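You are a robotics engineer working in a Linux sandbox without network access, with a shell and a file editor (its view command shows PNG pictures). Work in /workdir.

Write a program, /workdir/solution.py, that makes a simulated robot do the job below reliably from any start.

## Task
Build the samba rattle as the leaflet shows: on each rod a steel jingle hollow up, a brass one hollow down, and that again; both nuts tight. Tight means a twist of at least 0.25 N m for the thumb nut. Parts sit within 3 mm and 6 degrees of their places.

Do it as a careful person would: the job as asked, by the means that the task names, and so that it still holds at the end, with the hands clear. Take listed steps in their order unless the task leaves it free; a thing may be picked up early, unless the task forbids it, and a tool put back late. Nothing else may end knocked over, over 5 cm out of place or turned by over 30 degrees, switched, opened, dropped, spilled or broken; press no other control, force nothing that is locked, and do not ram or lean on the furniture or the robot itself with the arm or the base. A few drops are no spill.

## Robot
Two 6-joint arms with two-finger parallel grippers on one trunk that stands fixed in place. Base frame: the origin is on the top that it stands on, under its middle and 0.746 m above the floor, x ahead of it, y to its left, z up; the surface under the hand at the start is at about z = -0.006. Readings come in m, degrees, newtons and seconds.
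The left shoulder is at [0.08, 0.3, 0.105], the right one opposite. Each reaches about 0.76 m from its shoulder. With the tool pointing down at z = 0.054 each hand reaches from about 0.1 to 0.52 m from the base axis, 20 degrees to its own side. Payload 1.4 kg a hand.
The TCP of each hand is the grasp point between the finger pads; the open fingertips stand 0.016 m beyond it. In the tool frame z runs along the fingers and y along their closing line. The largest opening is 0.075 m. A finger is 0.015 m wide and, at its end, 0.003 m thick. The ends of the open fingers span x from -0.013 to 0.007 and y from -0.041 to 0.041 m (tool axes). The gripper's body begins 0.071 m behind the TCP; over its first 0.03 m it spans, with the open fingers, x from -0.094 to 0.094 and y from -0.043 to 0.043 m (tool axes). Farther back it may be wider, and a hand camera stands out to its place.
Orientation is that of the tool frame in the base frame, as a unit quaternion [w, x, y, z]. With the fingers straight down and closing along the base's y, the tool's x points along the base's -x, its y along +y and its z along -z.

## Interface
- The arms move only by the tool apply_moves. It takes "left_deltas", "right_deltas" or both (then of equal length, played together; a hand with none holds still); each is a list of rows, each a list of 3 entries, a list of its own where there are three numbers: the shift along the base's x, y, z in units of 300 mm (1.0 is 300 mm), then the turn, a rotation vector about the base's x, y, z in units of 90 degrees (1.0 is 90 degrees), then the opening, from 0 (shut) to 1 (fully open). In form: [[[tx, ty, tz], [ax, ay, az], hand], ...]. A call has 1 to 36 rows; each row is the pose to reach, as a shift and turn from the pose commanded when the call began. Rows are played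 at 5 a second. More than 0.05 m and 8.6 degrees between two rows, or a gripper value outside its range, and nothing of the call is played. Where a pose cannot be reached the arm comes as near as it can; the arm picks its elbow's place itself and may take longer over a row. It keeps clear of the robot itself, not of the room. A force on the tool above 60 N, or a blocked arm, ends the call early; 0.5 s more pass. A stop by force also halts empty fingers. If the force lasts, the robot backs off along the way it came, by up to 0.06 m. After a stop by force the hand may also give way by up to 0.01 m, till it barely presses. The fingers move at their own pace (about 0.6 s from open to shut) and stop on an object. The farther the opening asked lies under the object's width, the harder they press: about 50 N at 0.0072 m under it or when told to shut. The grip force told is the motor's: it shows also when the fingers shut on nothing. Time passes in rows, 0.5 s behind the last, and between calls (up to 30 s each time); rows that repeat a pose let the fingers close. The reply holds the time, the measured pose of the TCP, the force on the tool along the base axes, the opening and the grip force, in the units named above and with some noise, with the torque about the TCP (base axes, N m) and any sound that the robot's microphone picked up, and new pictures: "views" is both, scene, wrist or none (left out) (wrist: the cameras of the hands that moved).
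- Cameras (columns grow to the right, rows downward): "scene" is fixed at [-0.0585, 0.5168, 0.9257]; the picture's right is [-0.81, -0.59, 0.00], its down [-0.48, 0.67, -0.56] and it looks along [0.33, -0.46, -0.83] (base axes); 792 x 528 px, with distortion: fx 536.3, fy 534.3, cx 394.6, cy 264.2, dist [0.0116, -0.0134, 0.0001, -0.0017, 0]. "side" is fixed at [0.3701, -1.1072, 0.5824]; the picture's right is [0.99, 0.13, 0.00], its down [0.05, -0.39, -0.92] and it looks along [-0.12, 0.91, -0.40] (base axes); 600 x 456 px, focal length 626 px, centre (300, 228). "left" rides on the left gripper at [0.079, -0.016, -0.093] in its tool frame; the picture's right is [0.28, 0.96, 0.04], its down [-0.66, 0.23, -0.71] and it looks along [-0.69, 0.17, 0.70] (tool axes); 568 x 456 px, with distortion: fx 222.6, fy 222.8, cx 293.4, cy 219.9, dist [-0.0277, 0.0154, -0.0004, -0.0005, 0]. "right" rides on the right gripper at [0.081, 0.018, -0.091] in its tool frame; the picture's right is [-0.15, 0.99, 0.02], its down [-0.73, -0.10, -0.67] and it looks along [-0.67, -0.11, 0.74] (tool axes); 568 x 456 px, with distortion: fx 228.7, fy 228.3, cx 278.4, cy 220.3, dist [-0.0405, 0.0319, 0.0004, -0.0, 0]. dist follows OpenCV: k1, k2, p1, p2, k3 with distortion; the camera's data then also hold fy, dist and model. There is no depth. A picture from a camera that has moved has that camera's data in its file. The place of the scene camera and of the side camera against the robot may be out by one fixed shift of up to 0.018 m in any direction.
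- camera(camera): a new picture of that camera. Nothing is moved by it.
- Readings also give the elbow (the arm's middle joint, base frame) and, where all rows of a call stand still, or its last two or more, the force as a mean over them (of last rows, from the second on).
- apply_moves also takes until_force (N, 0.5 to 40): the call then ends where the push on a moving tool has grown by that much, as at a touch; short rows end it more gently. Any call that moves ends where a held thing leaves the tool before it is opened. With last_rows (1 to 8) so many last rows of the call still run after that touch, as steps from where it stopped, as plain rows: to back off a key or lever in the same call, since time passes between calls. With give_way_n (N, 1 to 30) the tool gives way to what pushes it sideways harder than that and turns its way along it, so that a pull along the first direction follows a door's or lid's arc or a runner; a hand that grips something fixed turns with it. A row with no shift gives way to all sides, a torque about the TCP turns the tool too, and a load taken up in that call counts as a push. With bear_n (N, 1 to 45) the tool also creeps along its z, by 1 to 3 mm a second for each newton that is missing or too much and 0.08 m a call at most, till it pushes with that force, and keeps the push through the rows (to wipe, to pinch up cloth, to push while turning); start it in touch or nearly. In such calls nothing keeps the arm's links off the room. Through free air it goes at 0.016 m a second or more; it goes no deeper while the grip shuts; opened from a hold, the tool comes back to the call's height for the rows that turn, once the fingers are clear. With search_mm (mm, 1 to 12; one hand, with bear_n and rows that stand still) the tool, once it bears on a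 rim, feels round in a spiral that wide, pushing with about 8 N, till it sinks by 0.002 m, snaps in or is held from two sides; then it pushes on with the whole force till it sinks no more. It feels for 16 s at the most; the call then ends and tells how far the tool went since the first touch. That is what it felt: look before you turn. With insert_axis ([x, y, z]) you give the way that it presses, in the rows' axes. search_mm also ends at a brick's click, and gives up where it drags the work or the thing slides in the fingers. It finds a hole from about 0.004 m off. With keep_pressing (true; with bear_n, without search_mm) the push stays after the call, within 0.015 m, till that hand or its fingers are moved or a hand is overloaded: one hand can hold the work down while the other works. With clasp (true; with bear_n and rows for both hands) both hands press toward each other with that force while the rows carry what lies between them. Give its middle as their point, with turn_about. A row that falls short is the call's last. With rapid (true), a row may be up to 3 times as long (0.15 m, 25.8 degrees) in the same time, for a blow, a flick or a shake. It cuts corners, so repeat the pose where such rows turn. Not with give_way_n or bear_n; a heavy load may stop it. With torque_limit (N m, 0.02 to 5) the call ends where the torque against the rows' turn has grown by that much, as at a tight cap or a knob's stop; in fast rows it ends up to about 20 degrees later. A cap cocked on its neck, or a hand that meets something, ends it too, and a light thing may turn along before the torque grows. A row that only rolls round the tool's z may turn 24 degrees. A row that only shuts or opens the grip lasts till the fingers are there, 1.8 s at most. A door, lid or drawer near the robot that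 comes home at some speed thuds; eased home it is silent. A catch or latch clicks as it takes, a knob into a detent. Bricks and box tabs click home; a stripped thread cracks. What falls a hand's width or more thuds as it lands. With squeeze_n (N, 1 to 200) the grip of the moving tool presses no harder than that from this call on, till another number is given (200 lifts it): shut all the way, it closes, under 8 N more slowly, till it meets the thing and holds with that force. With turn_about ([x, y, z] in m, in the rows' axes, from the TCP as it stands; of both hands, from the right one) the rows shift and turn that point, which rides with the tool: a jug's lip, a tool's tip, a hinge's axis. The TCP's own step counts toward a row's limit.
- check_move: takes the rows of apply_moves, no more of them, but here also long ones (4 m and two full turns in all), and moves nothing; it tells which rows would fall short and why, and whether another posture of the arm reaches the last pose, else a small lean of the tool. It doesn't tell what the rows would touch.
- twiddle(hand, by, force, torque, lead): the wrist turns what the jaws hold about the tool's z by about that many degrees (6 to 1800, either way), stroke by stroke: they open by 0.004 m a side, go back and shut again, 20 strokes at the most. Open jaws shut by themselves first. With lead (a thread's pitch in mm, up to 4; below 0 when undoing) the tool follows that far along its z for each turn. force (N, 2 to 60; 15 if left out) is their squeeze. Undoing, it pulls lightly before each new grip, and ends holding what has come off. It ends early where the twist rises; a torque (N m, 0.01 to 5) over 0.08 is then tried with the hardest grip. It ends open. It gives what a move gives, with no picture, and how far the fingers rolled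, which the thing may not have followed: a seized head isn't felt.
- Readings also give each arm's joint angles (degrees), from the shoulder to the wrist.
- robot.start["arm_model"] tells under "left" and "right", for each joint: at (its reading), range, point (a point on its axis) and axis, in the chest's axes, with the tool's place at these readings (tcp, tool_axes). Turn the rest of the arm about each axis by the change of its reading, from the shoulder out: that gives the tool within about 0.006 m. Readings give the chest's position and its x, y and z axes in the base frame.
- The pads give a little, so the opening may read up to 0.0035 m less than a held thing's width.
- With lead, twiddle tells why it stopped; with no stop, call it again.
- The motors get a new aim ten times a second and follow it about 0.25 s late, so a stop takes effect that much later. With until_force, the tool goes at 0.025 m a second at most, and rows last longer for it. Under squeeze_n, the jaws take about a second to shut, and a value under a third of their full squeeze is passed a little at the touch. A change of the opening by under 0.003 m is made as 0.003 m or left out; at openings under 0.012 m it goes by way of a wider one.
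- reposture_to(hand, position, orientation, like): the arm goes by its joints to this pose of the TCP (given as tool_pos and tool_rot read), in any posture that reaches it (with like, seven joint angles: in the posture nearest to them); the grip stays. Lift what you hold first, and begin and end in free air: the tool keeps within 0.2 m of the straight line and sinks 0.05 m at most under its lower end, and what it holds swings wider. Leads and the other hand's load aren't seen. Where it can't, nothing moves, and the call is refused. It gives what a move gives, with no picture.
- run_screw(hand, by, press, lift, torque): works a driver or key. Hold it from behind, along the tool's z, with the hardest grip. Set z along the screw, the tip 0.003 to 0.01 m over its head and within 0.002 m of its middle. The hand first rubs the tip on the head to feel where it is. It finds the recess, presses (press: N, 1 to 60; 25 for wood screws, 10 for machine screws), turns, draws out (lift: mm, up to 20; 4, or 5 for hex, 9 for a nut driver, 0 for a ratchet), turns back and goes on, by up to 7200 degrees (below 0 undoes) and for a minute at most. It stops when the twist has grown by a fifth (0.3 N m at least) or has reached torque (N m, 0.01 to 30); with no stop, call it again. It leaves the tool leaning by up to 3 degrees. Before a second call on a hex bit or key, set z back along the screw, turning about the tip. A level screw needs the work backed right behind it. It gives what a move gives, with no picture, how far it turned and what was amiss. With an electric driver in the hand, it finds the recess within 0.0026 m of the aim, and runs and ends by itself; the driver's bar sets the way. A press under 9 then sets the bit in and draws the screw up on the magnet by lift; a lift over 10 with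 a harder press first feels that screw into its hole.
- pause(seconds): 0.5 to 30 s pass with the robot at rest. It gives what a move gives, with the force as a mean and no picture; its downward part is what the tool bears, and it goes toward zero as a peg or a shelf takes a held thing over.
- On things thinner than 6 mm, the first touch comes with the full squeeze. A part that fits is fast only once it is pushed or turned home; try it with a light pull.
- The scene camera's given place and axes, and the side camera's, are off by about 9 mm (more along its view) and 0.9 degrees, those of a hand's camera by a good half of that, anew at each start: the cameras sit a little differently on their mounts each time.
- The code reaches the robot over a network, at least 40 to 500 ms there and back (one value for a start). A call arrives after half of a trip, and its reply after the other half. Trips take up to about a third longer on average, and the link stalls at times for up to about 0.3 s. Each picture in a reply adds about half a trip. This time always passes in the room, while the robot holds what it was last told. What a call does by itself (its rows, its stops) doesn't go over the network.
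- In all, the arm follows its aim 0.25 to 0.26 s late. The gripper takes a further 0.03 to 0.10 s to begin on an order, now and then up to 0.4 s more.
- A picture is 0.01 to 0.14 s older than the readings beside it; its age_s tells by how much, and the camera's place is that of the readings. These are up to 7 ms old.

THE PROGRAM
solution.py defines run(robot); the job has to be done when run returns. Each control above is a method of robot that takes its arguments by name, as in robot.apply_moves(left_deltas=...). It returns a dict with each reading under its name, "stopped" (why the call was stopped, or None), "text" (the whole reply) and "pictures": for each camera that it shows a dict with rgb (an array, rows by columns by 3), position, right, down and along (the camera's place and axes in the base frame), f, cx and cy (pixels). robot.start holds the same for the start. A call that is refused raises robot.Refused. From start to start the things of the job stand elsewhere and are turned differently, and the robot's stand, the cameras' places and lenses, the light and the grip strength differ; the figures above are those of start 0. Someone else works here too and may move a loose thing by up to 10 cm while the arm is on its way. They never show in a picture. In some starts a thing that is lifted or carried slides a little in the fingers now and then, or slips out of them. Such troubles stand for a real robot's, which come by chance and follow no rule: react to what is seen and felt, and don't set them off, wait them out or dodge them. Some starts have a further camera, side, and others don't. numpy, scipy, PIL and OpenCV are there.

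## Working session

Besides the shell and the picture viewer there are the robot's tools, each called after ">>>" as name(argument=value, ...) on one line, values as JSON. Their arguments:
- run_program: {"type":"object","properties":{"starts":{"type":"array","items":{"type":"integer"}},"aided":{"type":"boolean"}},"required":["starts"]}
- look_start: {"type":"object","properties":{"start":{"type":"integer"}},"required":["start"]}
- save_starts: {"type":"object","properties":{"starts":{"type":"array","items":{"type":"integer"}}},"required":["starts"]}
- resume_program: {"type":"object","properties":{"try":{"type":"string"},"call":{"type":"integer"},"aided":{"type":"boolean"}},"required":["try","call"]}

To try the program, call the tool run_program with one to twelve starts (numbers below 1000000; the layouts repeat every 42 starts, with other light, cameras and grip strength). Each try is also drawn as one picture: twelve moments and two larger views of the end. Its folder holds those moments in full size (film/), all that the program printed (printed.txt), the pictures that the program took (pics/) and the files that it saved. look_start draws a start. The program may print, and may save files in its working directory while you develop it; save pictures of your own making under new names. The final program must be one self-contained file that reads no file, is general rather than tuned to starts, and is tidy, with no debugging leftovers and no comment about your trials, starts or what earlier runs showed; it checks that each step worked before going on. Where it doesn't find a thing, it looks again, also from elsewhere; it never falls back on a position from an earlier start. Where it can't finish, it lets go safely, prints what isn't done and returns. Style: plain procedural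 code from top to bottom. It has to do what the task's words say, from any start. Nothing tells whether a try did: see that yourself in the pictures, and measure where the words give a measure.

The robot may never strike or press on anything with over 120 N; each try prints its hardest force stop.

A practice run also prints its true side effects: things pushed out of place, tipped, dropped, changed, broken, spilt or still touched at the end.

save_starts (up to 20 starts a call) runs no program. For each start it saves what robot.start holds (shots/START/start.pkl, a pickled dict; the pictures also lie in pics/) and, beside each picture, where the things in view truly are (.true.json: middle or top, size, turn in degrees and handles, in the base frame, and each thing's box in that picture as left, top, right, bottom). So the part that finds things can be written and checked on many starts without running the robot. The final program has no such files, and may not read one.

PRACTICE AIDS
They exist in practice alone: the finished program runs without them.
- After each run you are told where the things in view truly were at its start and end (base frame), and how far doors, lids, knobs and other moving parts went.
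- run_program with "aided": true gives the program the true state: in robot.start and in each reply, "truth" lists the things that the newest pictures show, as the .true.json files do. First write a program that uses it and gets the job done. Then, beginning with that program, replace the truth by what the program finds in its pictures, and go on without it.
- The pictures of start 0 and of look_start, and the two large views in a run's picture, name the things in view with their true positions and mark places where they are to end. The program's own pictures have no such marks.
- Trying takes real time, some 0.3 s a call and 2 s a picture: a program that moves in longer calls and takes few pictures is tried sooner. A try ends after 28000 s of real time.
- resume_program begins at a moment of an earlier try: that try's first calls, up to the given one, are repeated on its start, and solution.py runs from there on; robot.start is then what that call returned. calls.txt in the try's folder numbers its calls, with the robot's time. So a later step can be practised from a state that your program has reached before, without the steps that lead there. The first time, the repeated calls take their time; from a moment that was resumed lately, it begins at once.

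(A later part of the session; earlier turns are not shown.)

```bash
cd /workdir && cat build.sh && ./build.sh && python -c "import ast;ast.parse(open('solution.py').read());print('ok')" && wc -l solution.py && diff -r /tmp/src026 src | head -200
```

```text
#!/bin/bash
# ./build.sh final | ./build.sh [dev main files]
cd /workdir
if [ "$1" = final ]; then cat src/*.py | grep -v '# dev$' > solution.py; else cat src/*.py "$@" dev/harness.py > solution.py; fi
python3 -c "import ast;ast.parse(open('/workdir/solution.py').read())"
ok
1878 solution.py
diff -r /tmp/src026/20_arm.py src/20_arm.py
10a11
> MOST_DRAG = np.array([0.9, 0.9, 0.9, 1.8, 1.8, 1.8]) * DEG     # and by this much more at worst
diff -r /tmp/src026/30_move.py src/30_move.py
45c45
<         arm.drag = np.clip(0.9 * arm.drag, lag - FRICTION, lag + FRICTION).clip(-0.9 * DEG, 0.9 * DEG)
---
>         arm.drag = np.clip(0.9 * arm.drag, lag - FRICTION, lag + FRICTION).clip(-MOST_DRAG, MOST_DRAG)
46a47,52
> 
> 
> def correct_aim(arm):
>     """If a bent arm lags far behind with nothing pulling on it, the robot has changed its aim."""
>     if arm.joints[2] > 60 * DEG and norm(arm.reply[arm.side + "_torque"]) < 0.12:
>         arm.aim = arm.joints + arm.drag + np.clip(arm.aim - arm.joints - arm.drag, -FRICTION, FRICTION)
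diff -r /tmp/src026/60_plan.py src/60_plan.py
121,122c121,122
<     if follow(arm, way[:-1] + [goal + lead(goal - start)]):    # a larger lag up here means that the aim was lost
<         arm.aim = arm.joints + arm.drag + np.clip(arm.aim - arm.joints - arm.drag, -FRICTION, FRICTION)
---
>     follow(arm, way[:-1] + [goal + lead(goal - start)])
>     correct_aim(arm)
157,158c157,158
< PIN_TOP = {"steel": 72.8 * MM, "brass": 72.8 * MM, "sleeve": 87.5 * MM, "rail": 87.5 * MM, "nut": 87.5 * MM}
< DEPTH = {"steel": 26 * MM, "brass": 26 * MM, "sleeve": 36 * MM, "rail": 25.5 * MM, "nut": 8 * MM}  # where it is let go
---
> PIN_TOP = {"steel": 72.8 * MM, "brass": 72.8 * MM, "sleeve": 87.5 * MM, "rail": 87.5 * MM, "nut": 89.3 * MM}
> DEPTH = {"steel": 26 * MM, "brass": 26 * MM, "sleeve": 36 * MM, "rail": 25.5 * MM, "nut": 10 * MM}  # when let go
diff -r /tmp/src026/70_work.py src/70_work.py
28c28,29
<     best = 0.15
---
>     unmoved = on_edges(inner, shape, view.tool @ job.grasp)    # a clearer look before counts as long as it still fits
>     best = max(0.15, unmoved + np.clip((job.clearness - unmoved) / 2, 0, 0.15))
35c36
<             best, job.grasp = worth, inverse(view.tool) @ place
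---
>             best, job.clearness, job.grasp = worth, worth, inverse(view.tool) @ place
88c89
<     job.grasp[1, 3] = 0
---
>     job.grasp[1, 3] = job.clearness = 0
188c189,190
<     come_over(shop, arm, job.leave, CARRY_HEIGHT)
---
>     standing_back = np.clip(job.slant / DEG - 24, 0, 20) * 2.5 * MM    # or a pitched camera looks over the frame
>     come_over(shop, arm, pose(-standing_back * ahead[:, 0]) @ job.leave, CARRY_HEIGHT)
diff -r /tmp/src026/80_nuts.py src/80_nuts.py
91c91
<     frame = find_frame(shop, views, [shop.frame], 6, 5)
---
>     frame = find_frame(shop, views, [shop.frame], 8, 8)
124a125,126
>     straight(arm, raised(tool_now(arm), 30 * MM))
>     see_nut(shop, arm, nut)
diff -r /tmp/src026/90_run.py src/90_run.py
19a20
>     """Tighten a nut, with a fresh look at the frame after each mishap."""
26,27c27
<         seek_frame(shop, look_over(shop))
<     raise RuntimeError("a nut could not be tightened")
---
>         succeeds("frame", seek_frame, shop, look_over(shop))
42a43
>         require(shop.tight == COUNT["nut"], "a nut could not be tightened")
```

```bash
cd /workdir && cat src/80_nuts.py src/90_run.py
```

```text
# ---------------------------------------------------------------- tightening the nuts

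TIGHT = 0.45          # N m, with a good margin over what is asked
FIRM = 0.35           # N m, enough where the fingers slip at it stroke after stroke
HOLD = 10             # N on the handle
NUT_SEAT = 82.8 * MM  # where a nut ends
HANDLE = 158          # mm along the frame
TURNED_AT = UP * 11 * MM   # in the tool frame


def plan_hold(shop, arm, x):
    """The tool pose in which shut fingers rest on the handle at x, or None."""
    point, columns = carry(shop.frame, [x * MM, 0, 18 * MM]), obstacles(shop, arm)
    best = 4, None
    for pitch, turn in product(PITCHES, (0, -30 * DEG, 30 * DEG)):
        cost = (pitch / (30 * DEG)) ** 2 + 0.25 * turn ** 2
        if cost < best[0]:
            tool = hand_pose(point, UP * 16 * MM, heading(point - arm.points[0]) + turn, pitch)
            cost += stance_cost(shop, columns, arm, raised(tool, 12 * MM), 0, 20 * MM)
            best = min(best, (cost, tool), key=lambda stance: stance[0])
    return best[1]


def hold_down(shop, arm, tool):
    """Press on a handle with shut fingers, and stay there."""
    arm.grip = 40 * MM
    come_over(shop, arm, tool, tool[2, 3] + 50 * MM)
    planned = shop.frame
    tool = find_frame(shop, [look(arm)], [planned], 12, 8) @ inverse(planned) @ tool
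    arm.grip = 13 * MM
    straight(arm, raised(tool, 12 * MM))
    bring(arm, np.zeros(3), tool[:3, 3] + UP * 10 * MM, 1.5 * MM)
    straight(arm, tool, 4 * MM, press=2)
    arm.rest = arm.joints
    follow(arm, [arm.rest], 4 * MM, press=HOLD)
    note("hold", step_between(tool, tool_now(arm)) * SHOW, arm.reply[arm.side + "_ft_force"])  # dev
    require(norm(tool_now(arm)[:3, 3] - tool[:3, 3]) < 7 * MM, "the other hand did not come to rest on the handle")


def plan_strokes(shop, arm, nut):
    """The pitch and the first and last bearing of the widest clockwise stroke that has room."""
    centre, columns = carry(shop.frame, nut.place[:3, 3]), obstacles(shop, arm, without=nut)
    bearings = heading(centre - arm.points[0]) + np.arange(90, -91, -15) * DEG
    best = 0, None
    for pitch in PITCHES:
        free = [stance_cost(shop, columns, arm, hand_pose(centre + UP * 8 * MM, TURNED_AT, bearing, pitch),
                            40 * MM, 8 * MM) < 0.8 for bearing in bearings]
        for first, last in combinations(range(len(bearings)), 2):
            worth = (last - first) * np.cos(1.5 * pitch)
            if all(free[first:last + 1]) and worth > best[0]:
                best = worth, SimpleNamespace(arm=arm, pitch=pitch, first=bearings[first], last=bearings[last])
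    return best[1]


def swing(stroke, centre, start, end, **options):
    """Turn the hand about the vertical through a point, from one bearing to another."""
    arm, path = stroke.arm, [stroke.arm.joints]
    for bearing in np.linspace(start, end, int(abs(end - start) / (7 * DEG)) + 2):
        path.append(joints_for(arm, hand_pose(centre, TURNED_AT, bearing, stroke.pitch), path[-1], margin=-2 * DEG))
        require(path[-1] is not None, "the hand cannot turn there")
    ways = np.gradient(path[1:], axis=0)
    return follow(arm, [joints + lead(3 * way) for joints, way in zip(path[1:], ways)], **options)


def wind(stroke, centre):
    """Turn the gripped nut through one stroke, slowly where it resists. Gives the bearing reached and the most twist."""
    arm, bearing, most = stroke.arm, stroke.first, 0
    idle, slow_until, give_up = arm.reply[arm.side + "_torque"][2], bearing - 2 * DEG, stroke.last
    while bearing > give_up and most < TIGHT and holding(arm):
        slowly = bearing > slow_until
        goal = max(bearing - 3 * DEG, stroke.last) if slowly else stroke.last
        went = swing(stroke, centre, bearing, goal, press=3, torque_limit=1 if slowly else 0.2)
        if not went:    # a stop also ends the other hand's push
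            follow(arm.other, [arm.other.rest], 4 * MM, press=HOLD)
        lag = wrapped(bearing_of(tool_now(arm)) - goal)
        twist = min(arm.reply[arm.side + "_torque"][2] - idle, 1.2 * STIFFNESS[5] * lag) * went * holding(arm)
        bearing, most = goal if went else goal + lag, max(most, twist)
        if twist > 0.15 or not went:
            slow_until = bearing - 36 * DEG
        if twist > FIRM:
            give_up = max(give_up, bearing - 40 * DEG)
        note("wind", round((stroke.first - bearing) / DEG), went, round(lag / DEG, 1), round(arm.reply[arm.side + "_torque"][2] - idle, 2), arm.reply["left_ft_force"], arm.reply["right_ft_force"], round(arm.opening / MM, 1))  # dev
    return bearing + wrapped(bearing_of(tool_now(arm)) - bearing), most


def see_nut(shop, arm, nut):
    """The middle of a nut on its post."""
    views = [look(arm)]
    frame = find_frame(shop, views, [shop.frame], 8, 8)
    place = see_on_pin(views, frame, "nut", nut.place[0, 3] / MM, NUT_SEAT)
    require(place is not None, "it is not on its post")
    nut.place = at_height(nut.place, (inverse(frame) @ place)[2, 3])
    return place[:3, 3]


def tighten(shop, nut):
    """Screw a nut down until it is tight, while the other hand holds the frame by its far handle."""
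    x = nut.place[0, 3] / MM
    arm = shop.arms[bool(x * shop.frame[1, 0] < 0)]
    hold = plan_hold(shop, arm.other, -np.sign(x) * HANDLE)
    require(hold is not None, "the other hand cannot hold the frame")
    hold_down(shop, arm.other, hold)
    stroke = plan_strokes(shop, arm, nut)
    require(stroke, "there is no room to turn it")
    note("STROKE", x, arm.side, round(stroke.pitch / DEG), round((stroke.first - stroke.last) / DEG))  # dev
    arm.grip = WIDTH["nut"] + 15 * MM
    come_over(shop, arm, hand_pose(carry(shop.frame, nut.place[:3, 3]), TURNED_AT, stroke.first, stroke.pitch), 135 * MM)
    home, twists = see_nut(shop, arm, nut), [0]
    for height in (22 * MM, 3 * MM):
        straight(arm, hand_pose(home + UP * height, TURNED_AT, stroke.first, stroke.pitch))
    while twists[-1] < TIGHT and min(twists[-3:]) < FIRM:
        require(len(twists) * (stroke.first - stroke.last) < 10 * 2 * np.pi, "it turns without getting tight")
        if len(twists) > 1:
            swing(stroke, centre + UP * 2 * MM, bearing, stroke.first)
        centre = see_nut(shop, arm, nut)
        bring(arm, TURNED_AT, centre, 1.2 * MM)
        set_grip(arm, WIDTH["nut"] - 9 * MM)
        require(holding(arm) and arm.opening < WIDTH["nut"] + 2 * MM, "the fingers did not close on it")
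        homeward = np.clip((home - centre) * [0.4, 0.4, 0], -2 * MM, 2 * MM)
        bearing, twist = wind(stroke, centre + homeward)
        twists.append(twist)
        set_grip(arm, WIDTH["nut"] + 15 * MM)
    straight(arm, raised(tool_now(arm), 30 * MM))
    see_nut(shop, arm, nut)
    require(nut.place[2, 3] < NUT_SEAT + 3 * MM, "it jams before it is down")


# ---------------------------------------------------------------- the job

# The leaflet's steps: the kind of part, the pins that each get one, and the height at which it sits.
STEPS = [("steel", RODS, 22.3 * MM), ("brass", RODS, 23.3 * MM), ("steel", RODS, 33 * MM), ("brass", RODS, 34 * MM),
         ("sleeve", POSTS, 40 * MM), ("rail", [0], 67.5 * MM), ("nut", POSTS, 89.3 * MM)]


def set_frame_handy(shop):
    """Move the bare frame if the two hands cannot work on it where it stands."""
    for _ in range(2):
        if awkwardness(shop, "frame", shop.frame) > 1:
            succeeds("frame", lay_ready, shop, SimpleNamespace(kind="frame", place=shop.frame))
            clear_away(shop)
            take_stock(shop, look_over(shop))


def make_tight(shop, nut):
    """Tighten a nut, with a fresh look at the frame after each mishap."""
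    for _ in range(4):
        tight = succeeds("nut", tighten, shop, nut)
        clear_away(shop)
        if tight:
            shop.tight += 1
            return
        succeeds("frame", seek_frame, shop, look_over(shop))


def run(robot):
    shop = open_shop(robot)
    try:
        survey(shop)
        set_frame_handy(shop)
        for kind, pins, seat in STEPS:
            checkpoint(shop)  # dev
            pins = list(pins)
            while pins:
                pins.remove(add_part(shop, kind, pins, seat))
        for nut in shop.built[-2:]:
            checkpoint(shop)  # dev
            make_tight(shop, nut)
        require(shop.tight == COUNT["nut"], "a nut could not be tightened")
        print("The rattle is built and both nuts are tight.")
    except (RuntimeError, robot.Refused) as trouble:
        print(f"Not finished: {trouble}.")
        print(f"Parts not fitted: {dict(missing(shop))}. Nuts not tight: {COUNT['nut'] - shop.tight}.")
        clear_away(shop)
```

```bash
cd /workdir && sed -i 's/NUT_SEAT + 3 \* MM, "it jams/NUT_SEAT + 4 * MM, "it jams/' src/80_nuts.py && ./build.sh && cp -r src /tmp/src027
```

```text
(no output)
```

>>> run_program(starts=[142,143,144,145,146,147,148,149,150,152])

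```text
start 142: the program ran to its end; ended at 1589 s after 1176 calls; force stops 0; side effects: none; picture: runs/027_start142/film.png
truly, at the start (base frame, m): rattle frame middle [0.311, 0.001, 0.036], turned -101.0 degrees; steel jingle middle [0.364, 0.313, 0.014], turned 83.0 degrees; steel jingle middle [0.438, 0.34, 0.014], turned 94.0 degrees; steel jingle middle [0.512, 0.366, 0.014], turned -87.0 degrees; steel jingle middle [0.392, 0.238, 0.014], turned -69.0 degrees; steel jingle middle [0.466, 0.265, 0.014], turned 115.0 degrees; steel jingle middle [0.539, 0.291, 0.014], turned 99.0 degrees; brass jingle middle [0.267, -0.234, 0.012], turned 102.0 degrees; brass jingle middle [0.343, -0.243, 0.012], turned 76.0 degrees; brass jingle middle [0.421, -0.254, 0.012], turned -103.0 degrees; brass jingle middle [0.257, -0.312, 0.012], turned -108.0 degrees; brass jingle middle [0.334, -0.323, 0.012], turned -91.0 degrees; brass jingle middle [0.411, -0.333, 0.012], turned -112.0 degrees; top rail middle [0.248, 0.014, 0.01], turned 78.0 degrees; spacer sleeve middle [0.386, 0.105, 0.014], turned 180.0 degrees; spacer sleeve middle [0.162, -0.095, 0.014], turned 2.0 degrees
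truly, at the end (base frame, m): rattle frame middle [0.303, 0.005, 0.036], turned -105.0 degrees; steel jingle middle [0.303, 0.005, 0.022], turned 11.0 degrees; steel jingle middle [0.317, 0.06, 0.012], turned 56.0 degrees; steel jingle middle [0.303, 0.005, 0.012], turned -145.0 degrees; steel jingle middle [0.317, 0.059, 0.022], turned -89.0 degrees; steel jingle middle [0.289, -0.049, 0.022], turned 45.0 degrees; steel jingle middle [0.289, -0.049, 0.012], turned 33.0 degrees; brass jingle middle [0.289, -0.049, 0.027], turned 97.0 degrees; brass jingle middle [0.304, 0.005, 0.027], turned 113.0 degrees; brass jingle middle [0.317, 0.059, 0.027], turned -57.0 degrees; brass jingle middle [0.303, 0.005, 0.017], turned -57.0 degrees; brass jingle middle [0.289, -0.049, 0.017], turned -73.0 degrees; brass jingle middle [0.317, 0.059, 0.017], turned -29.0 degrees; top rail middle [0.303, 0.005, 0.059], turned 75.0 degrees; spacer sleeve middle [0.33, 0.108, 0.032], turned 168.0 degrees; spacer sleeve middle [0.277, -0.098, 0.032], turned -51.0 degrees
The rattle is built and both nuts are tight.
cpu 121

start 143: the program ran to its end; ended at 1650 s after 1264 calls; force stops 0; side effects: none; picture: runs/027_start143/film.png
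truly, at the start (base frame, m): rattle frame middle [0.376, 0.071, 0.04], turned -100.0 degrees; steel jingle middle [0.221, 0.485, 0.018], turned 85.0 degrees; steel jingle middle [0.297, 0.468, 0.018], turned -101.0 degrees; steel jingle middle [0.373, 0.451, 0.018], turned -110.0 degrees; steel jingle middle [0.204, 0.406, 0.018], turned 60.0 degrees; steel jingle middle [0.28, 0.389, 0.018], turned -107.0 degrees; steel jingle middle [0.356, 0.373, 0.018], turned -120.0 degrees; brass jingle middle [0.182, -0.21, 0.017], turned 109.0 degrees; brass jingle middle [0.258, -0.202, 0.017], turned 102.0 degrees; brass jingle middle [0.336, -0.193, 0.017], turned 115.0 degrees; brass jingle middle [0.19, -0.289, 0.017], turned -84.0 degrees; brass jingle middle [0.266, -0.282, 0.017], turned 101.0 degrees; brass jingle middle [0.345, -0.273, 0.017], turned -101.0 degrees; top rail middle [0.242, 0.14, 0.015], turned 75.0 degrees; spacer sleeve middle [0.527, 0.115, 0.018], turned -118.0 degrees; spacer sleeve middle [0.256, -0.031, 0.018], turned 50.0 degrees
truly, at the end (base frame, m): rattle frame middle [0.373, 0.071, 0.04], turned -101.0 degrees; steel jingle middle [0.373, 0.071, 0.016], turned -1.0 degrees; steel jingle middle [0.363, 0.015, 0.016], turned 143.0 degrees; steel jingle middle [0.384, 0.126, 0.016], turned -165.0 degrees; steel jingle middle [0.384, 0.126, 0.026], turned -7.0 degrees; steel jingle middle [0.374, 0.071, 0.026], turned -165.0 degrees; steel jingle middle [0.363, 0.017, 0.026], turned 154.0 degrees; brass jingle middle [0.362, 0.016, 0.031], turned 116.0 degrees; brass jingle middle [0.373, 0.071, 0.031], turned 122.0 degrees; brass jingle middle [0.384, 0.125, 0.031], turned 147.0 degrees; brass jingle middle [0.363, 0.015, 0.021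], turned -28.0 degrees; brass jingle middle [0.383, 0.125, 0.021], turned 162.0 degrees; brass jingle middle [0.374, 0.071, 0.021], turned -58.0 degrees; top rail middle [0.373, 0.072, 0.064], turned 79.0 degrees; spacer sleeve middle [0.352, -0.033, 0.036], turned -116.0 degrees; spacer sleeve middle [0.394, 0.175, 0.036], turned 85.0 degrees
The rattle is built and both nuts are tight.
cpu 160

start 144: the program ran to its end; ended at 1643 s after 1291 calls; force stops 0; side effects: none; picture: runs/027_start144/film.png
truly, at the start (base frame, m): rattle frame middle [0.345, 0.221, 0.036], turned -98.0 degrees; steel jingle middle [0.332, 0.617, 0.014], turned -88.0 degrees; steel jingle middle [0.406, 0.596, 0.014], turned 69.0 degrees; steel jingle middle [0.482, 0.574, 0.014], turned -118.0 degrees; steel jingle middle [0.31, 0.54, 0.014], turned 59.0 degrees; steel jingle middle [0.384, 0.519, 0.014], turned 84.0 degrees; steel jingle middle [0.46, 0.497, 0.014], turned -134.0 degrees; brass jingle middle [0.132, -0.112, 0.012], turned -73.0 degrees; brass jingle middle [0.199, -0.077, 0.012], turned -59.0 degrees; brass jingle middle [0.269, -0.041, 0.012], turned 109.0 degrees; brass jingle middle [0.166, -0.183, 0.012], turned -50.0 degrees; brass jingle middle [0.237, -0.148, 0.012], turned -86.0 degrees; brass jingle middle [0.306, -0.112, 0.012], turned -62.0 degrees; top rail middle [0.279, 0.18, 0.01], turned 78.0 degrees; spacer sleeve middle [0.251, 0.377, 0.014], turned 58.0 degrees; spacer sleeve middle [0.485, 0.132, 0.014], turned 24.0 degrees
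truly, at the end (base frame, m): rattle frame middle [0.332, 0.226, 0.036], turned -98.0 degrees; steel jingle middle [0.34, 0.283, 0.012], turned -174.0 degrees; steel jingle middle [0.332, 0.227, 0.012], turned 17.0 degrees; steel jingle middle [0.324, 0.172, 0.012], turned 153.0 degrees; steel jingle middle [0.332, 0.227, 0.022], turned 1.0 degrees; steel jingle middle [0.324, 0.172, 0.022], turned 53.0 degrees; steel jingle middle [0.34, 0.283, 0.022], turned 167.0 degrees; brass jingle middle [0.34, 0.282, 0.017], turned -28.0 degrees; brass jingle middle [0.324, 0.172, 0.027], turned -55.0 degrees; brass jingle middle [0.34, 0.283, 0.027], turned 136.0 degrees; brass jingle middle [0.324, 0.172, 0.017], turned -37.0 degrees; brass jingle middle [0.332, 0.226, 0.017], turned -47.0 degrees; brass jingle middle [0.332, 0.227, 0.027], turned -45.0 degrees; top rail middle [0.332, 0.227, 0.059], turned 82.0 degrees; spacer sleeve middle [0.317, 0.121, 0.032], turned -3.0 degrees; spacer sleeve middle [0.346, 0.331, 0.032], turned -165.0 degrees
nut: it is not where it was
nut: it is not on the frame
The rattle is built and both nuts are tight.
cpu 173

start 145: the program ran to its end; ended at 1928 s after 1333 calls; force stops 0; side effects: none; picture: runs/027_start145/film.png
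truly, at the start (base frame, m): rattle frame middle [0.354, 0.224, 0.038], turned -93.0 degrees; steel jingle middle [0.262, 0.567, 0.016], turned -104.0 degrees; steel jingle middle [0.34, 0.573, 0.016], turned 90.0 degrees; steel jingle middle [0.418, 0.577, 0.016], turned -97.0 degrees; steel jingle middle [0.267, 0.488, 0.016], turned 91.0 degrees; steel jingle middle [0.345, 0.493, 0.016], turned -84.0 degrees; steel jingle middle [0.422, 0.497, 0.016], turned -65.0 degrees; brass jingle middle [0.184, -0.073, 0.014], turned 77.0 degrees; brass jingle middle [0.261, -0.09, 0.014], turned 65.0 degrees; brass jingle middle [0.337, -0.107, 0.014], turned 71.0 degrees; brass jingle middle [0.167, -0.152, 0.014], turned 68.0 degrees; brass jingle middle [0.243, -0.169, 0.014], turned -103.0 degrees; brass jingle middle [0.32, -0.186, 0.014], turned 71.0 degrees; top rail middle [0.23, 0.196, 0.012], turned 86.0 degrees; spacer sleeve middle [0.305, 0.192, 0.016], turned 9.0 degrees; spacer sleeve middle [0.24, 0.027, 0.016], turned 61.0 degrees
truly, at the end (base frame, m): rattle frame middle [0.343, 0.242, 0.038], turned -89.0 degrees; steel jingle middle [0.343, 0.298, 0.014], turned -177.0 degrees; steel jingle middle [0.343, 0.242, 0.014], turned 33.0 degrees; steel jingle middle [0.343, 0.186, 0.014], turned 158.0 degrees; steel jingle middle [0.342, 0.298, 0.024], turned 35.0 degrees; steel jingle middle [0.343, 0.186, 0.024], turned 172.0 degrees; steel jingle middle [0.342, 0.242, 0.024], turned -120.0 degrees; brass jingle middle [0.342, 0.298, 0.029], turned 119.0 degrees; brass jingle middle [0.343, 0.186, 0.029], turned 63.0 degrees; brass jingle middle [0.342, 0.242, 0.029], turned 87.0 degrees; brass jingle middle [0.342, 0.242, 0.019], turned 134.0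 degrees; brass jingle middle [0.343, 0.186, 0.019], turned -83.0 degrees; brass jingle middle [0.343, 0.298, 0.019], turned 180.0 degrees; top rail middle [0.342, 0.243, 0.061], turned 91.0 degrees; spacer sleeve middle [0.341, 0.349, 0.033], turned 30.0 degrees; spacer sleeve middle [0.345, 0.136, 0.033], turned 81.0 degrees
nut: the frame is not where it was
The rattle is built and both nuts are tight.
cpu 161

start 146: the program ran to its end; ended at 1929 s after 1346 calls; force stops 0; side effects: none; picture: runs/027_start146/film.png
truly, at the start (base frame, m): rattle frame middle [0.326, 0.07, 0.04], turned -81.0 degrees; steel jingle middle [0.24, 0.407, 0.018], turned 91.0 degrees; steel jingle middle [0.319, 0.411, 0.018], turned 98.0 degrees; steel jingle middle [0.396, 0.414, 0.018], turned 110.0 degrees; steel jingle middle [0.244, 0.328, 0.018], turned 76.0 degrees; steel jingle middle [0.322, 0.331, 0.018], turned -106.0 degrees; steel jingle middle [0.4, 0.334, 0.018], turned 89.0 degrees; brass jingle middle [0.193, -0.251, 0.016], turned 115.0 degrees; brass jingle middle [0.271, -0.237, 0.016], turned 109.0 degrees; brass jingle middle [0.346, -0.221, 0.016], turned 116.0 degrees; brass jingle middle [0.209, -0.33, 0.016], turned -75.0 degrees; brass jingle middle [0.285, -0.315, 0.016], turned -79.0 degrees; brass jingle middle [0.362, -0.3, 0.016], turned -74.0 degrees; top rail middle [0.238, -0.023, 0.014], turned -82.0 degrees; spacer sleeve middle [0.427, 0.255, 0.018], turned 36.0 degrees; spacer sleeve middle [0.234, 0.175, 0.018], turned -14.0 degrees
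truly, at the end (base frame, m): rattle frame middle [0.315, 0.062, 0.04], turned -83.0 degrees; steel jingle middle [0.315, 0.062, 0.016], turned 3.0 degrees; steel jingle middle [0.309, 0.117, 0.016], turned 47.0 degrees; steel jingle middle [0.322, 0.006, 0.016], turned 28.0 degrees; steel jingle middle [0.308, 0.117, 0.026], turned 47.0 degrees; steel jingle middle [0.315, 0.061, 0.026], turned -170.0 degrees; steel jingle middle [0.322, 0.006, 0.026], turned 18.0 degrees; brass jingle middle [0.322, 0.006, 0.031], turned 157.0 degrees; brass jingle middle [0.316, 0.061, 0.031], turned 144.0 degrees; brass jingle middle [0.309, 0.117, 0.031], turned 167.0 degrees; brass jingle middle [0.322, 0.006, 0.021], turned -6.0 degrees; brass jingle middle [0.308, 0.117, 0.021], turned -16.0 degrees; brass jingle middle [0.315, 0.062, 0.021], turned -4.0 degrees; top rail middle [0.314, 0.061, 0.063], turned -83.0 degrees; spacer sleeve middle [0.329, -0.044, 0.036], turned -14.0 degrees; spacer sleeve middle [0.301, 0.167, 0.036], turned -4.0 degrees
The rattle is built and both nuts are tight.
cpu 144

start 147: the program ran to its end; ended at 1502 s after 1352 calls; force stops 0; side effects: none; picture: runs/027_start147/film.png
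truly, at the start (base frame, m): rattle frame middle [0.295, 0.21, 0.04], turned -78.0 degrees; steel jingle middle [0.13, 0.542, 0.018], turned 75.0 degrees; steel jingle middle [0.208, 0.533, 0.018], turned 74.0 degrees; steel jingle middle [0.285, 0.525, 0.018], turned 69.0 degrees; steel jingle middle [0.121, 0.463, 0.018], turned -111.0 degrees; steel jingle middle [0.198, 0.454, 0.018], turned -89.0 degrees; steel jingle middle [0.275, 0.444, 0.018], turned -93.0 degrees; brass jingle middle [0.279, -0.063, 0.017], turned 93.0 degrees; brass jingle middle [0.355, -0.047, 0.017], turned 107.0 degrees; brass jingle middle [0.432, -0.032, 0.017], turned -83.0 degrees; brass jingle middle [0.295, -0.141, 0.017], turned 77.0 degrees; brass jingle middle [0.371, -0.125, 0.017], turned 104.0 degrees; brass jingle middle [0.447, -0.11, 0.017], turned 93.0 degrees; top rail middle [0.227, 0.197, 0.015], turned -66.0 degrees; spacer sleeve middle [0.058, 0.59, 0.018], turned -166.0 degrees; spacer sleeve middle [0.084, 0.064, 0.018], turned 49.0 degrees
truly, at the end (base frame, m): rattle frame middle [0.292, 0.21, 0.04], turned -78.0 degrees; steel jingle middle [0.281, 0.265, 0.016], turned -10.0 degrees; steel jingle middle [0.293, 0.21, 0.016], turned 17.0 degrees; steel jingle middle [0.292, 0.21, 0.026], turned 157.0 degrees; steel jingle middle [0.281, 0.265, 0.026], turned -148.0 degrees; steel jingle middle [0.304, 0.155, 0.026], turned -173.0 degrees; brass jingle middle [0.303, 0.156, 0.031], turned 91.0 degrees; brass jingle middle [0.292, 0.211, 0.031], turned 124.0 degrees; brass jingle middle [0.281, 0.265, 0.031], turned -58.0 degrees; brass jingle middle [0.28, 0.265, 0.021], turned 121.0 degrees; brass jingle middle [0.293, 0.21, 0.021], turned 142.0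 degrees; brass jingle middle [0.303, 0.156, 0.021], turned 97.0 degrees; top rail middle [0.227, 0.197, 0.015], turned -66.0 degrees; spacer sleeve middle [0.058, 0.59, 0.018], turned -166.0 degrees; spacer sleeve middle [0.314, 0.106, 0.036], turned 89.0 degrees; thumb nut middle [0.507, 0.067, 0.004], turned 100.0 degrees
Not finished: a sleeve could not be fitted.
Parts not fitted: {'sleeve': 1, 'rail': 1, 'nut': 2}. Nuts not tight: 2.
cpu 234

start 148: the program ran to its end; ended at 1715 s after 1286 calls; force stops 0; side effects: none; picture: runs/027_start148/film.png
truly, at the start (base frame, m): rattle frame middle [0.299, -0.045, 0.04], turned -93.0 degrees; steel jingle middle [0.173, 0.305, 0.018], turned -77.0 degrees; steel jingle middle [0.25, 0.304, 0.018], turned 97.0 degrees; steel jingle middle [0.328, 0.305, 0.018], turned -93.0 degrees; steel jingle middle [0.172, 0.224, 0.018], turned -72.0 degrees; steel jingle middle [0.25, 0.224, 0.018], turned -83.0 degrees; steel jingle middle [0.328, 0.226, 0.018], turned 100.0 degrees; brass jingle middle [0.265, -0.288, 0.016], turned -102.0 degrees; brass jingle middle [0.343, -0.29, 0.016], turned -94.0 degrees; brass jingle middle [0.421, -0.293, 0.016], turned 106.0 degrees; brass jingle middle [0.262, -0.368, 0.016], turned 90.0 degrees; brass jingle middle [0.341, -0.37, 0.016], turned -111.0 degrees; brass jingle middle [0.418, -0.372, 0.016], turned -69.0 degrees; top rail middle [0.212, -0.016, 0.014], turned 80.0 degrees; spacer sleeve middle [0.372, 0.157, 0.018], turned 5.0 degrees; spacer sleeve middle [0.359, 0.09, 0.004], turned 44.0 degrees
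truly, at the end (base frame, m): rattle frame middle [0.294, -0.047, 0.04], turned -93.0 degrees; steel jingle middle [0.294, -0.046, 0.016], turned -103.0 degrees; steel jingle middle [0.296, 0.009, 0.016], turned 76.0 degrees; steel jingle middle [0.292, -0.102, 0.016], turned -153.0 degrees; steel jingle middle [0.296, 0.01, 0.026], turned -103.0 degrees; steel jingle middle [0.293, -0.046, 0.026], turned -112.0 degrees; steel jingle middle [0.291, -0.101, 0.026], turned 57.0 degrees; brass jingle middle [0.291, -0.102, 0.031], turned -80.0 degrees; brass jingle middle [0.293, -0.046, 0.031], turned -51.0 degrees; brass jingle middle [0.296, 0.01, 0.031], turned 173.0 degrees; brass jingle middle [0.293, -0.046, 0.021], turned 170.0 degrees; brass jingle middle [0.291, -0.102, 0.021], turned -86.0 degrees; brass jingle middle [0.296, 0.01, 0.021], turned 10.0 degrees; top rail middle [0.294, -0.047, 0.063], turned 87.0 degrees; spacer sleeve middle [0.299, 0.059, 0.036], turned 2.0 degrees; spacer sleeve middle [0.289, -0.153, 0.036], turned -164.0 degrees
nut: the fingers did not close on it
The rattle is built and both nuts are tight.
cpu 146

start 149: the program ran to its end; ended at 1672 s after 1071 calls; force stops 0; side effects: none; picture: runs/027_start149/film.png
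truly, at the start (base frame, m): rattle frame middle [0.373, 0.142, 0.038], turned -103.0 degrees; steel jingle middle [0.228, 0.538, 0.016], turned -106.0 degrees; steel jingle middle [0.305, 0.527, 0.016], turned 75.0 degrees; steel jingle middle [0.383, 0.519, 0.016], turned 76.0 degrees; steel jingle middle [0.217, 0.458, 0.016], turned -99.0 degrees; steel jingle middle [0.295, 0.449, 0.016], turned -85.0 degrees; steel jingle middle [0.373, 0.439, 0.016], turned -110.0 degrees; brass jingle middle [0.236, -0.072, 0.014], turned 28.0 degrees; brass jingle middle [0.293, -0.126, 0.014], turned -128.0 degrees; brass jingle middle [0.348, -0.18, 0.014], turned 26.0 degrees; brass jingle middle [0.181, -0.13, 0.014], turned -140.0 degrees; brass jingle middle [0.238, -0.183, 0.014], turned -139.0 degrees; brass jingle middle [0.294, -0.238, 0.014], turned -113.0 degrees; top rail middle [0.283, 0.086, 0.013], turned 80.0 degrees; spacer sleeve middle [0.434, -0.043, 0.016], turned 34.0 degrees; spacer sleeve middle [0.231, 0.271, 0.016], turned 27.0 degrees
truly, at the end (base frame, m): rattle frame middle [0.348, 0.151, 0.038], turned -109.0 degrees; steel jingle middle [0.347, 0.152, 0.014], turned 165.0 degrees; steel jingle middle [0.33, 0.099, 0.014], turned -55.0 degrees; steel jingle middle [0.366, 0.205, 0.014], turned 1.0 degrees; steel jingle middle [0.366, 0.205, 0.024], turned 173.0 degrees; steel jingle middle [0.348, 0.151, 0.024], turned -153.0 degrees; steel jingle middle [0.33, 0.098, 0.024], turned 138.0 degrees; brass jingle middle [0.348, 0.152, 0.029], turned 45.0 degrees; brass jingle middle [0.366, 0.205, 0.029], turned -120.0 degrees; brass jingle middle [0.33, 0.099, 0.029], turned 30.0 degrees; brass jingle middle [0.366, 0.205, 0.019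], turned -104.0 degrees; brass jingle middle [0.348, 0.152, 0.019], turned -119.0 degrees; brass jingle middle [0.33, 0.098, 0.019], turned -98.0 degrees; top rail middle [0.348, 0.152, 0.062], turned 71.0 degrees; spacer sleeve middle [0.314, 0.051, 0.034], turned 126.0 degrees; spacer sleeve middle [0.382, 0.251, 0.034], turned 6.0 degrees
sleeve: the fingers closed on nothing
sleeve: it is not on the frame
The rattle is built and both nuts are tight.
cpu 166

start 150: the program ran to its end; ended at 2783 s after 2153 calls; force stops 0; side effects: none; picture: runs/027_start150/film.png
truly, at the start (base frame, m): rattle frame middle [0.319, 0.087, 0.042], turned -92.0 degrees; steel jingle middle [0.278, 0.484, 0.02], turned -102.0 degrees; steel jingle middle [0.351, 0.457, 0.02], turned -120.0 degrees; steel jingle middle [0.424, 0.431, 0.02], turned 78.0 degrees; steel jingle middle [0.251, 0.408, 0.02], turned -128.0 degrees; steel jingle middle [0.323, 0.382, 0.02], turned 78.0 degrees; steel jingle middle [0.397, 0.356, 0.02], turned 51.0 degrees; brass jingle middle [0.209, -0.196, 0.018], turned -104.0 degrees; brass jingle middle [0.285, -0.202, 0.018], turned -80.0 degrees; brass jingle middle [0.363, -0.208, 0.018], turned 68.0 degrees; brass jingle middle [0.202, -0.276, 0.018], turned -79.0 degrees; brass jingle middle [0.279, -0.282, 0.018], turned -124.0 degrees; brass jingle middle [0.356, -0.288, 0.018], turned 112.0 degrees; top rail middle [0.246, 0.047, 0.016], turned 93.0 degrees; spacer sleeve middle [0.62, 0.256, 0.02], turned -3.0 degrees; spacer sleeve middle [0.02, -0.077, 0.02], turned 46.0 degrees
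truly, at the end (base frame, m): rattle frame middle [0.297, 0.074, 0.042], turned -104.0 degrees; steel jingle middle [0.297, 0.074, 0.018], turned -179.0 degrees; steel jingle middle [0.284, 0.019, 0.018], turned 139.0 degrees; steel jingle middle [0.311, 0.128, 0.018], turned 24.0 degrees; steel jingle middle [0.297, 0.074, 0.028], turned 166.0 degrees; steel jingle middle [0.312, 0.127, 0.028], turned 33.0 degrees; steel jingle middle [0.284, 0.019, 0.028], turned -35.0 degrees; brass jingle middle [0.284, 0.019, 0.033], turned -101.0 degrees; brass jingle middle [0.297, 0.073, 0.033], turned -57.0 degrees; brass jingle middle [0.312, 0.127, 0.033], turned 99.0 degrees; brass jingle middle [0.284, 0.019, 0.023], turned -48.0 degrees; brass jingle middle [0.312, 0.128, 0.023], turned -70.0 degrees; brass jingle middle [0.297, 0.073, 0.023], turned 153.0 degrees; top rail middle [0.297, 0.073, 0.065], turned 76.0 degrees; spacer sleeve middle [0.272, -0.029, 0.038], turned -64.0 degrees; spacer sleeve middle [0.324, 0.177, 0.038], turned 83.0 degrees
nut: it is not on its post
nut: the frame is not where it was
The rattle is built and both nuts are tight.
cpu 172

start 152: the program ran to its end; ended at 2480 s after 2354 calls; force stops 0; side effects: none; picture: runs/027_start152/film.png
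truly, at the start (base frame, m): rattle frame middle [0.256, 0.319, 0.038], turned -74.0 degrees; steel jingle middle [0.073, 0.733, 0.016], turned 46.0 degrees; steel jingle middle [0.14, 0.693, 0.016], turned -93.0 degrees; steel jingle middle [0.207, 0.654, 0.016], turned 53.0 degrees; steel jingle middle [0.032, 0.664, 0.016], turned 44.0 degrees; steel jingle middle [0.1, 0.625, 0.016], turned -106.0 degrees; steel jingle middle [0.167, 0.585, 0.016], turned -120.0 degrees; brass jingle middle [0.19, -0.028, 0.015], turned -78.0 degrees; brass jingle middle [0.255, 0.016, 0.015], turned 130.0 degrees; brass jingle middle [0.32, 0.06, 0.015], turned 110.0 degrees; brass jingle middle [0.236, -0.094, 0.015], turned 144.0 degrees; brass jingle middle [0.3, -0.05, 0.015], turned -59.0 degrees; brass jingle middle [0.365, -0.007, 0.015], turned 114.0 degrees; top rail middle [0.16, 0.326, 0.013], turned 100.0 degrees; spacer sleeve middle [0.343, 0.277, 0.024], turned 160.0 degrees; spacer sleeve middle [0.295, 0.402, 0.024], turned -69.0 degrees
truly, at the end (base frame, m): rattle frame middle [0.24, 0.31, 0.038], turned -73.0 degrees; steel jingle middle [0.24, 0.311, 0.014], turned -29.0 degrees; steel jingle middle [0.257, 0.257, 0.014], turned 149.0 degrees; steel jingle middle [0.224, 0.365, 0.014], turned -41.0 degrees; steel jingle middle [0.241, 0.31, 0.024], turned 178.0 degrees; brass jingle middle [0.256, 0.257, 0.019], turned -58.0 degrees; brass jingle middle [0.224, 0.364, 0.029], turned -89.0 degrees; brass jingle middle [0.256, 0.257, 0.029], turned 98.0 degrees; brass jingle middle [0.241, 0.311, 0.019], turned -142.0 degrees; brass jingle middle [0.224, 0.364, 0.019], turned -7.0 degrees; brass jingle middle [0.241, 0.31, 0.029], turned 137.0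 degrees; top rail middle [0.24, 0.31, 0.062], turned -73.0 degrees; spacer sleeve middle [0.271, 0.209, 0.034], turned 133.0 degrees; spacer sleeve middle [0.208, 0.412, 0.034], turned -55.0 degrees; thumb nut middle [0.271, 0.209, 0.075], turned -81.0 degrees; thumb nut middle [0.209, 0.412, 0.075], turned 96.0 degrees
rail: the fingers met something
rail: it is not on the frame
rail: the fingers met something
rail: it is not on the frame
rail: the fingers met something
rail: it is not on the frame
rail: the fingers met something
rail: it is not on the frame
rail: the fingers met something
rail: it is not on the frame
rail: the fingers met something
rail: it is not on the frame
The rattle is built and both nuts are tight.
cpu 191
```

```bash
cd /workdir && cat dev/n.sh; ls runs/027_start147; cat runs/027_start147/printed.txt | tail -5; grep -n -i "sleeve" runs/027_start147/notes.txt | cut -c1-220 | head -40
```

```text
#!/bin/bash
# n.sh run from to [pattern]
awk -v a=$2 -v b=$3 '$1>=a && $1<=b' /workdir/runs/$1/notes.txt | grep -E "${4:-.}" | grep -v nudge | cut -c1-${5:-130}
calls.txt
film
film.png
log.pkl
notes.txt
pics
printed.txt
shop1028.pkl
shop1136.pkl
shop1244.pkl
shop132.pkl
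shop1352.pkl
shop222.pkl
shop336.pkl
shop430.pkl
shop55.pkl
shop596.pkl
shop704.pkl
shop812.pkl
shop920.pkl
solution.py
Not finished: a sleeve could not be fitted.
Parts not fitted: {'sleeve': 1, 'rail': 1, 'nut': 2}. Nuts not tight: 2.
cpu 234
14:55 find sleeve [81.84 61.51 21.54] 0 0.82
15:55 find sleeve [ 51.41 588.95  21.66] 0 0.41
16:55 find sleeve [ 50.78 589.58  21.13] 0 0.4
17:55 find sleeve [ 51.37 588.97  21.62] 0 0.41
18:55 find sleeve [ 51.64 588.71  21.85] 0 0.41
19:55 find sleeve [ 35.85 603.82  22.65] 0 0.21
20:55 find sleeve [ 50.74 589.59  21.12] 0 0.4
21:55 find sleeve [ 51.41 588.95  21.66] 0 0.41
322:444 PLAN sleeve -106 left (0, 0, 0.02)
363:596 find sleeve [311.89 106.44  32.18] 0 0.5
364:596 find sleeve [ 50.77 590.49  20.84] 0 0.39
365:596 find sleeve [ 51.56 589.66  21.53] 0 0.33
366:596 find sleeve [ 51.93 589.33  21.84] 0 0.39
367:596 find sleeve [453.35 356.64  23.21] 0 0.18
368:596 find sleeve [311.82 106.51  24.57] 0 0.41
369:596 find sleeve [ 36.79 603.59  22.34] 0 0.22
370:596 find sleeve [ 51.93 589.33  21.84] 0 0.39
371:596 find sleeve [ 50.77 590.49  20.84] 0 0.39
372:596 find sleeve [ 51.93 589.33  21.84] 0 0.39
378:704 find sleeve [311.81 106.14  24.67] 0 0.41
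379:704 find sleeve [ 51.16 589.75  21.08] 0 0.39
380:704 find sleeve [ 52.81 588.19  22.44] 0 0.32
381:704 find sleeve [ 51.71 589.23  21.52] 0 0.39
382:704 find sleeve [ 52.44 588.54  22.14] 0 0.38
383:704 find sleeve [441.89 357.6   22.83] 0 0.21
384:704 find sleeve [311.79 106.14  32.14] 0 0.48
385:704 find sleeve [ 52.81 588.19  22.44] 0 0.38
386:704 find sleeve [ 32.34 607.28  22.5 ] 0 0.18
387:704 find sleeve [ 51.16 589.75  21.08] 0 0.39
388:704 find sleeve [ 51.71 589.23  21.52] 0 0.39
394:812 find sleeve [311.76 106.25  24.94] 0 0.42
395:812 find sleeve [ 50.7  589.67  20.65] 0 0.4
396:812 find sleeve [ 52.59 587.88  22.22] 0 0.31
397:812 find sleeve [ 52.59 587.88  22.22] 0 0.39
398:812 find sleeve [441.74 357.62  23.51] 0 0.19
399:812 find sleeve [311.76 106.25  24.94] 0 0.42
400:812 find sleeve [ 52.59 587.88  22.22] 0 0.39
401:812 find sleeve [ 36.3  602.99  22.38] 0 0.21
402:812 find sleeve [ 51.44 588.98  21.29] 0 0.4
403:812 find sleeve [ 50.85 589.52  20.81] 0 0.41
```

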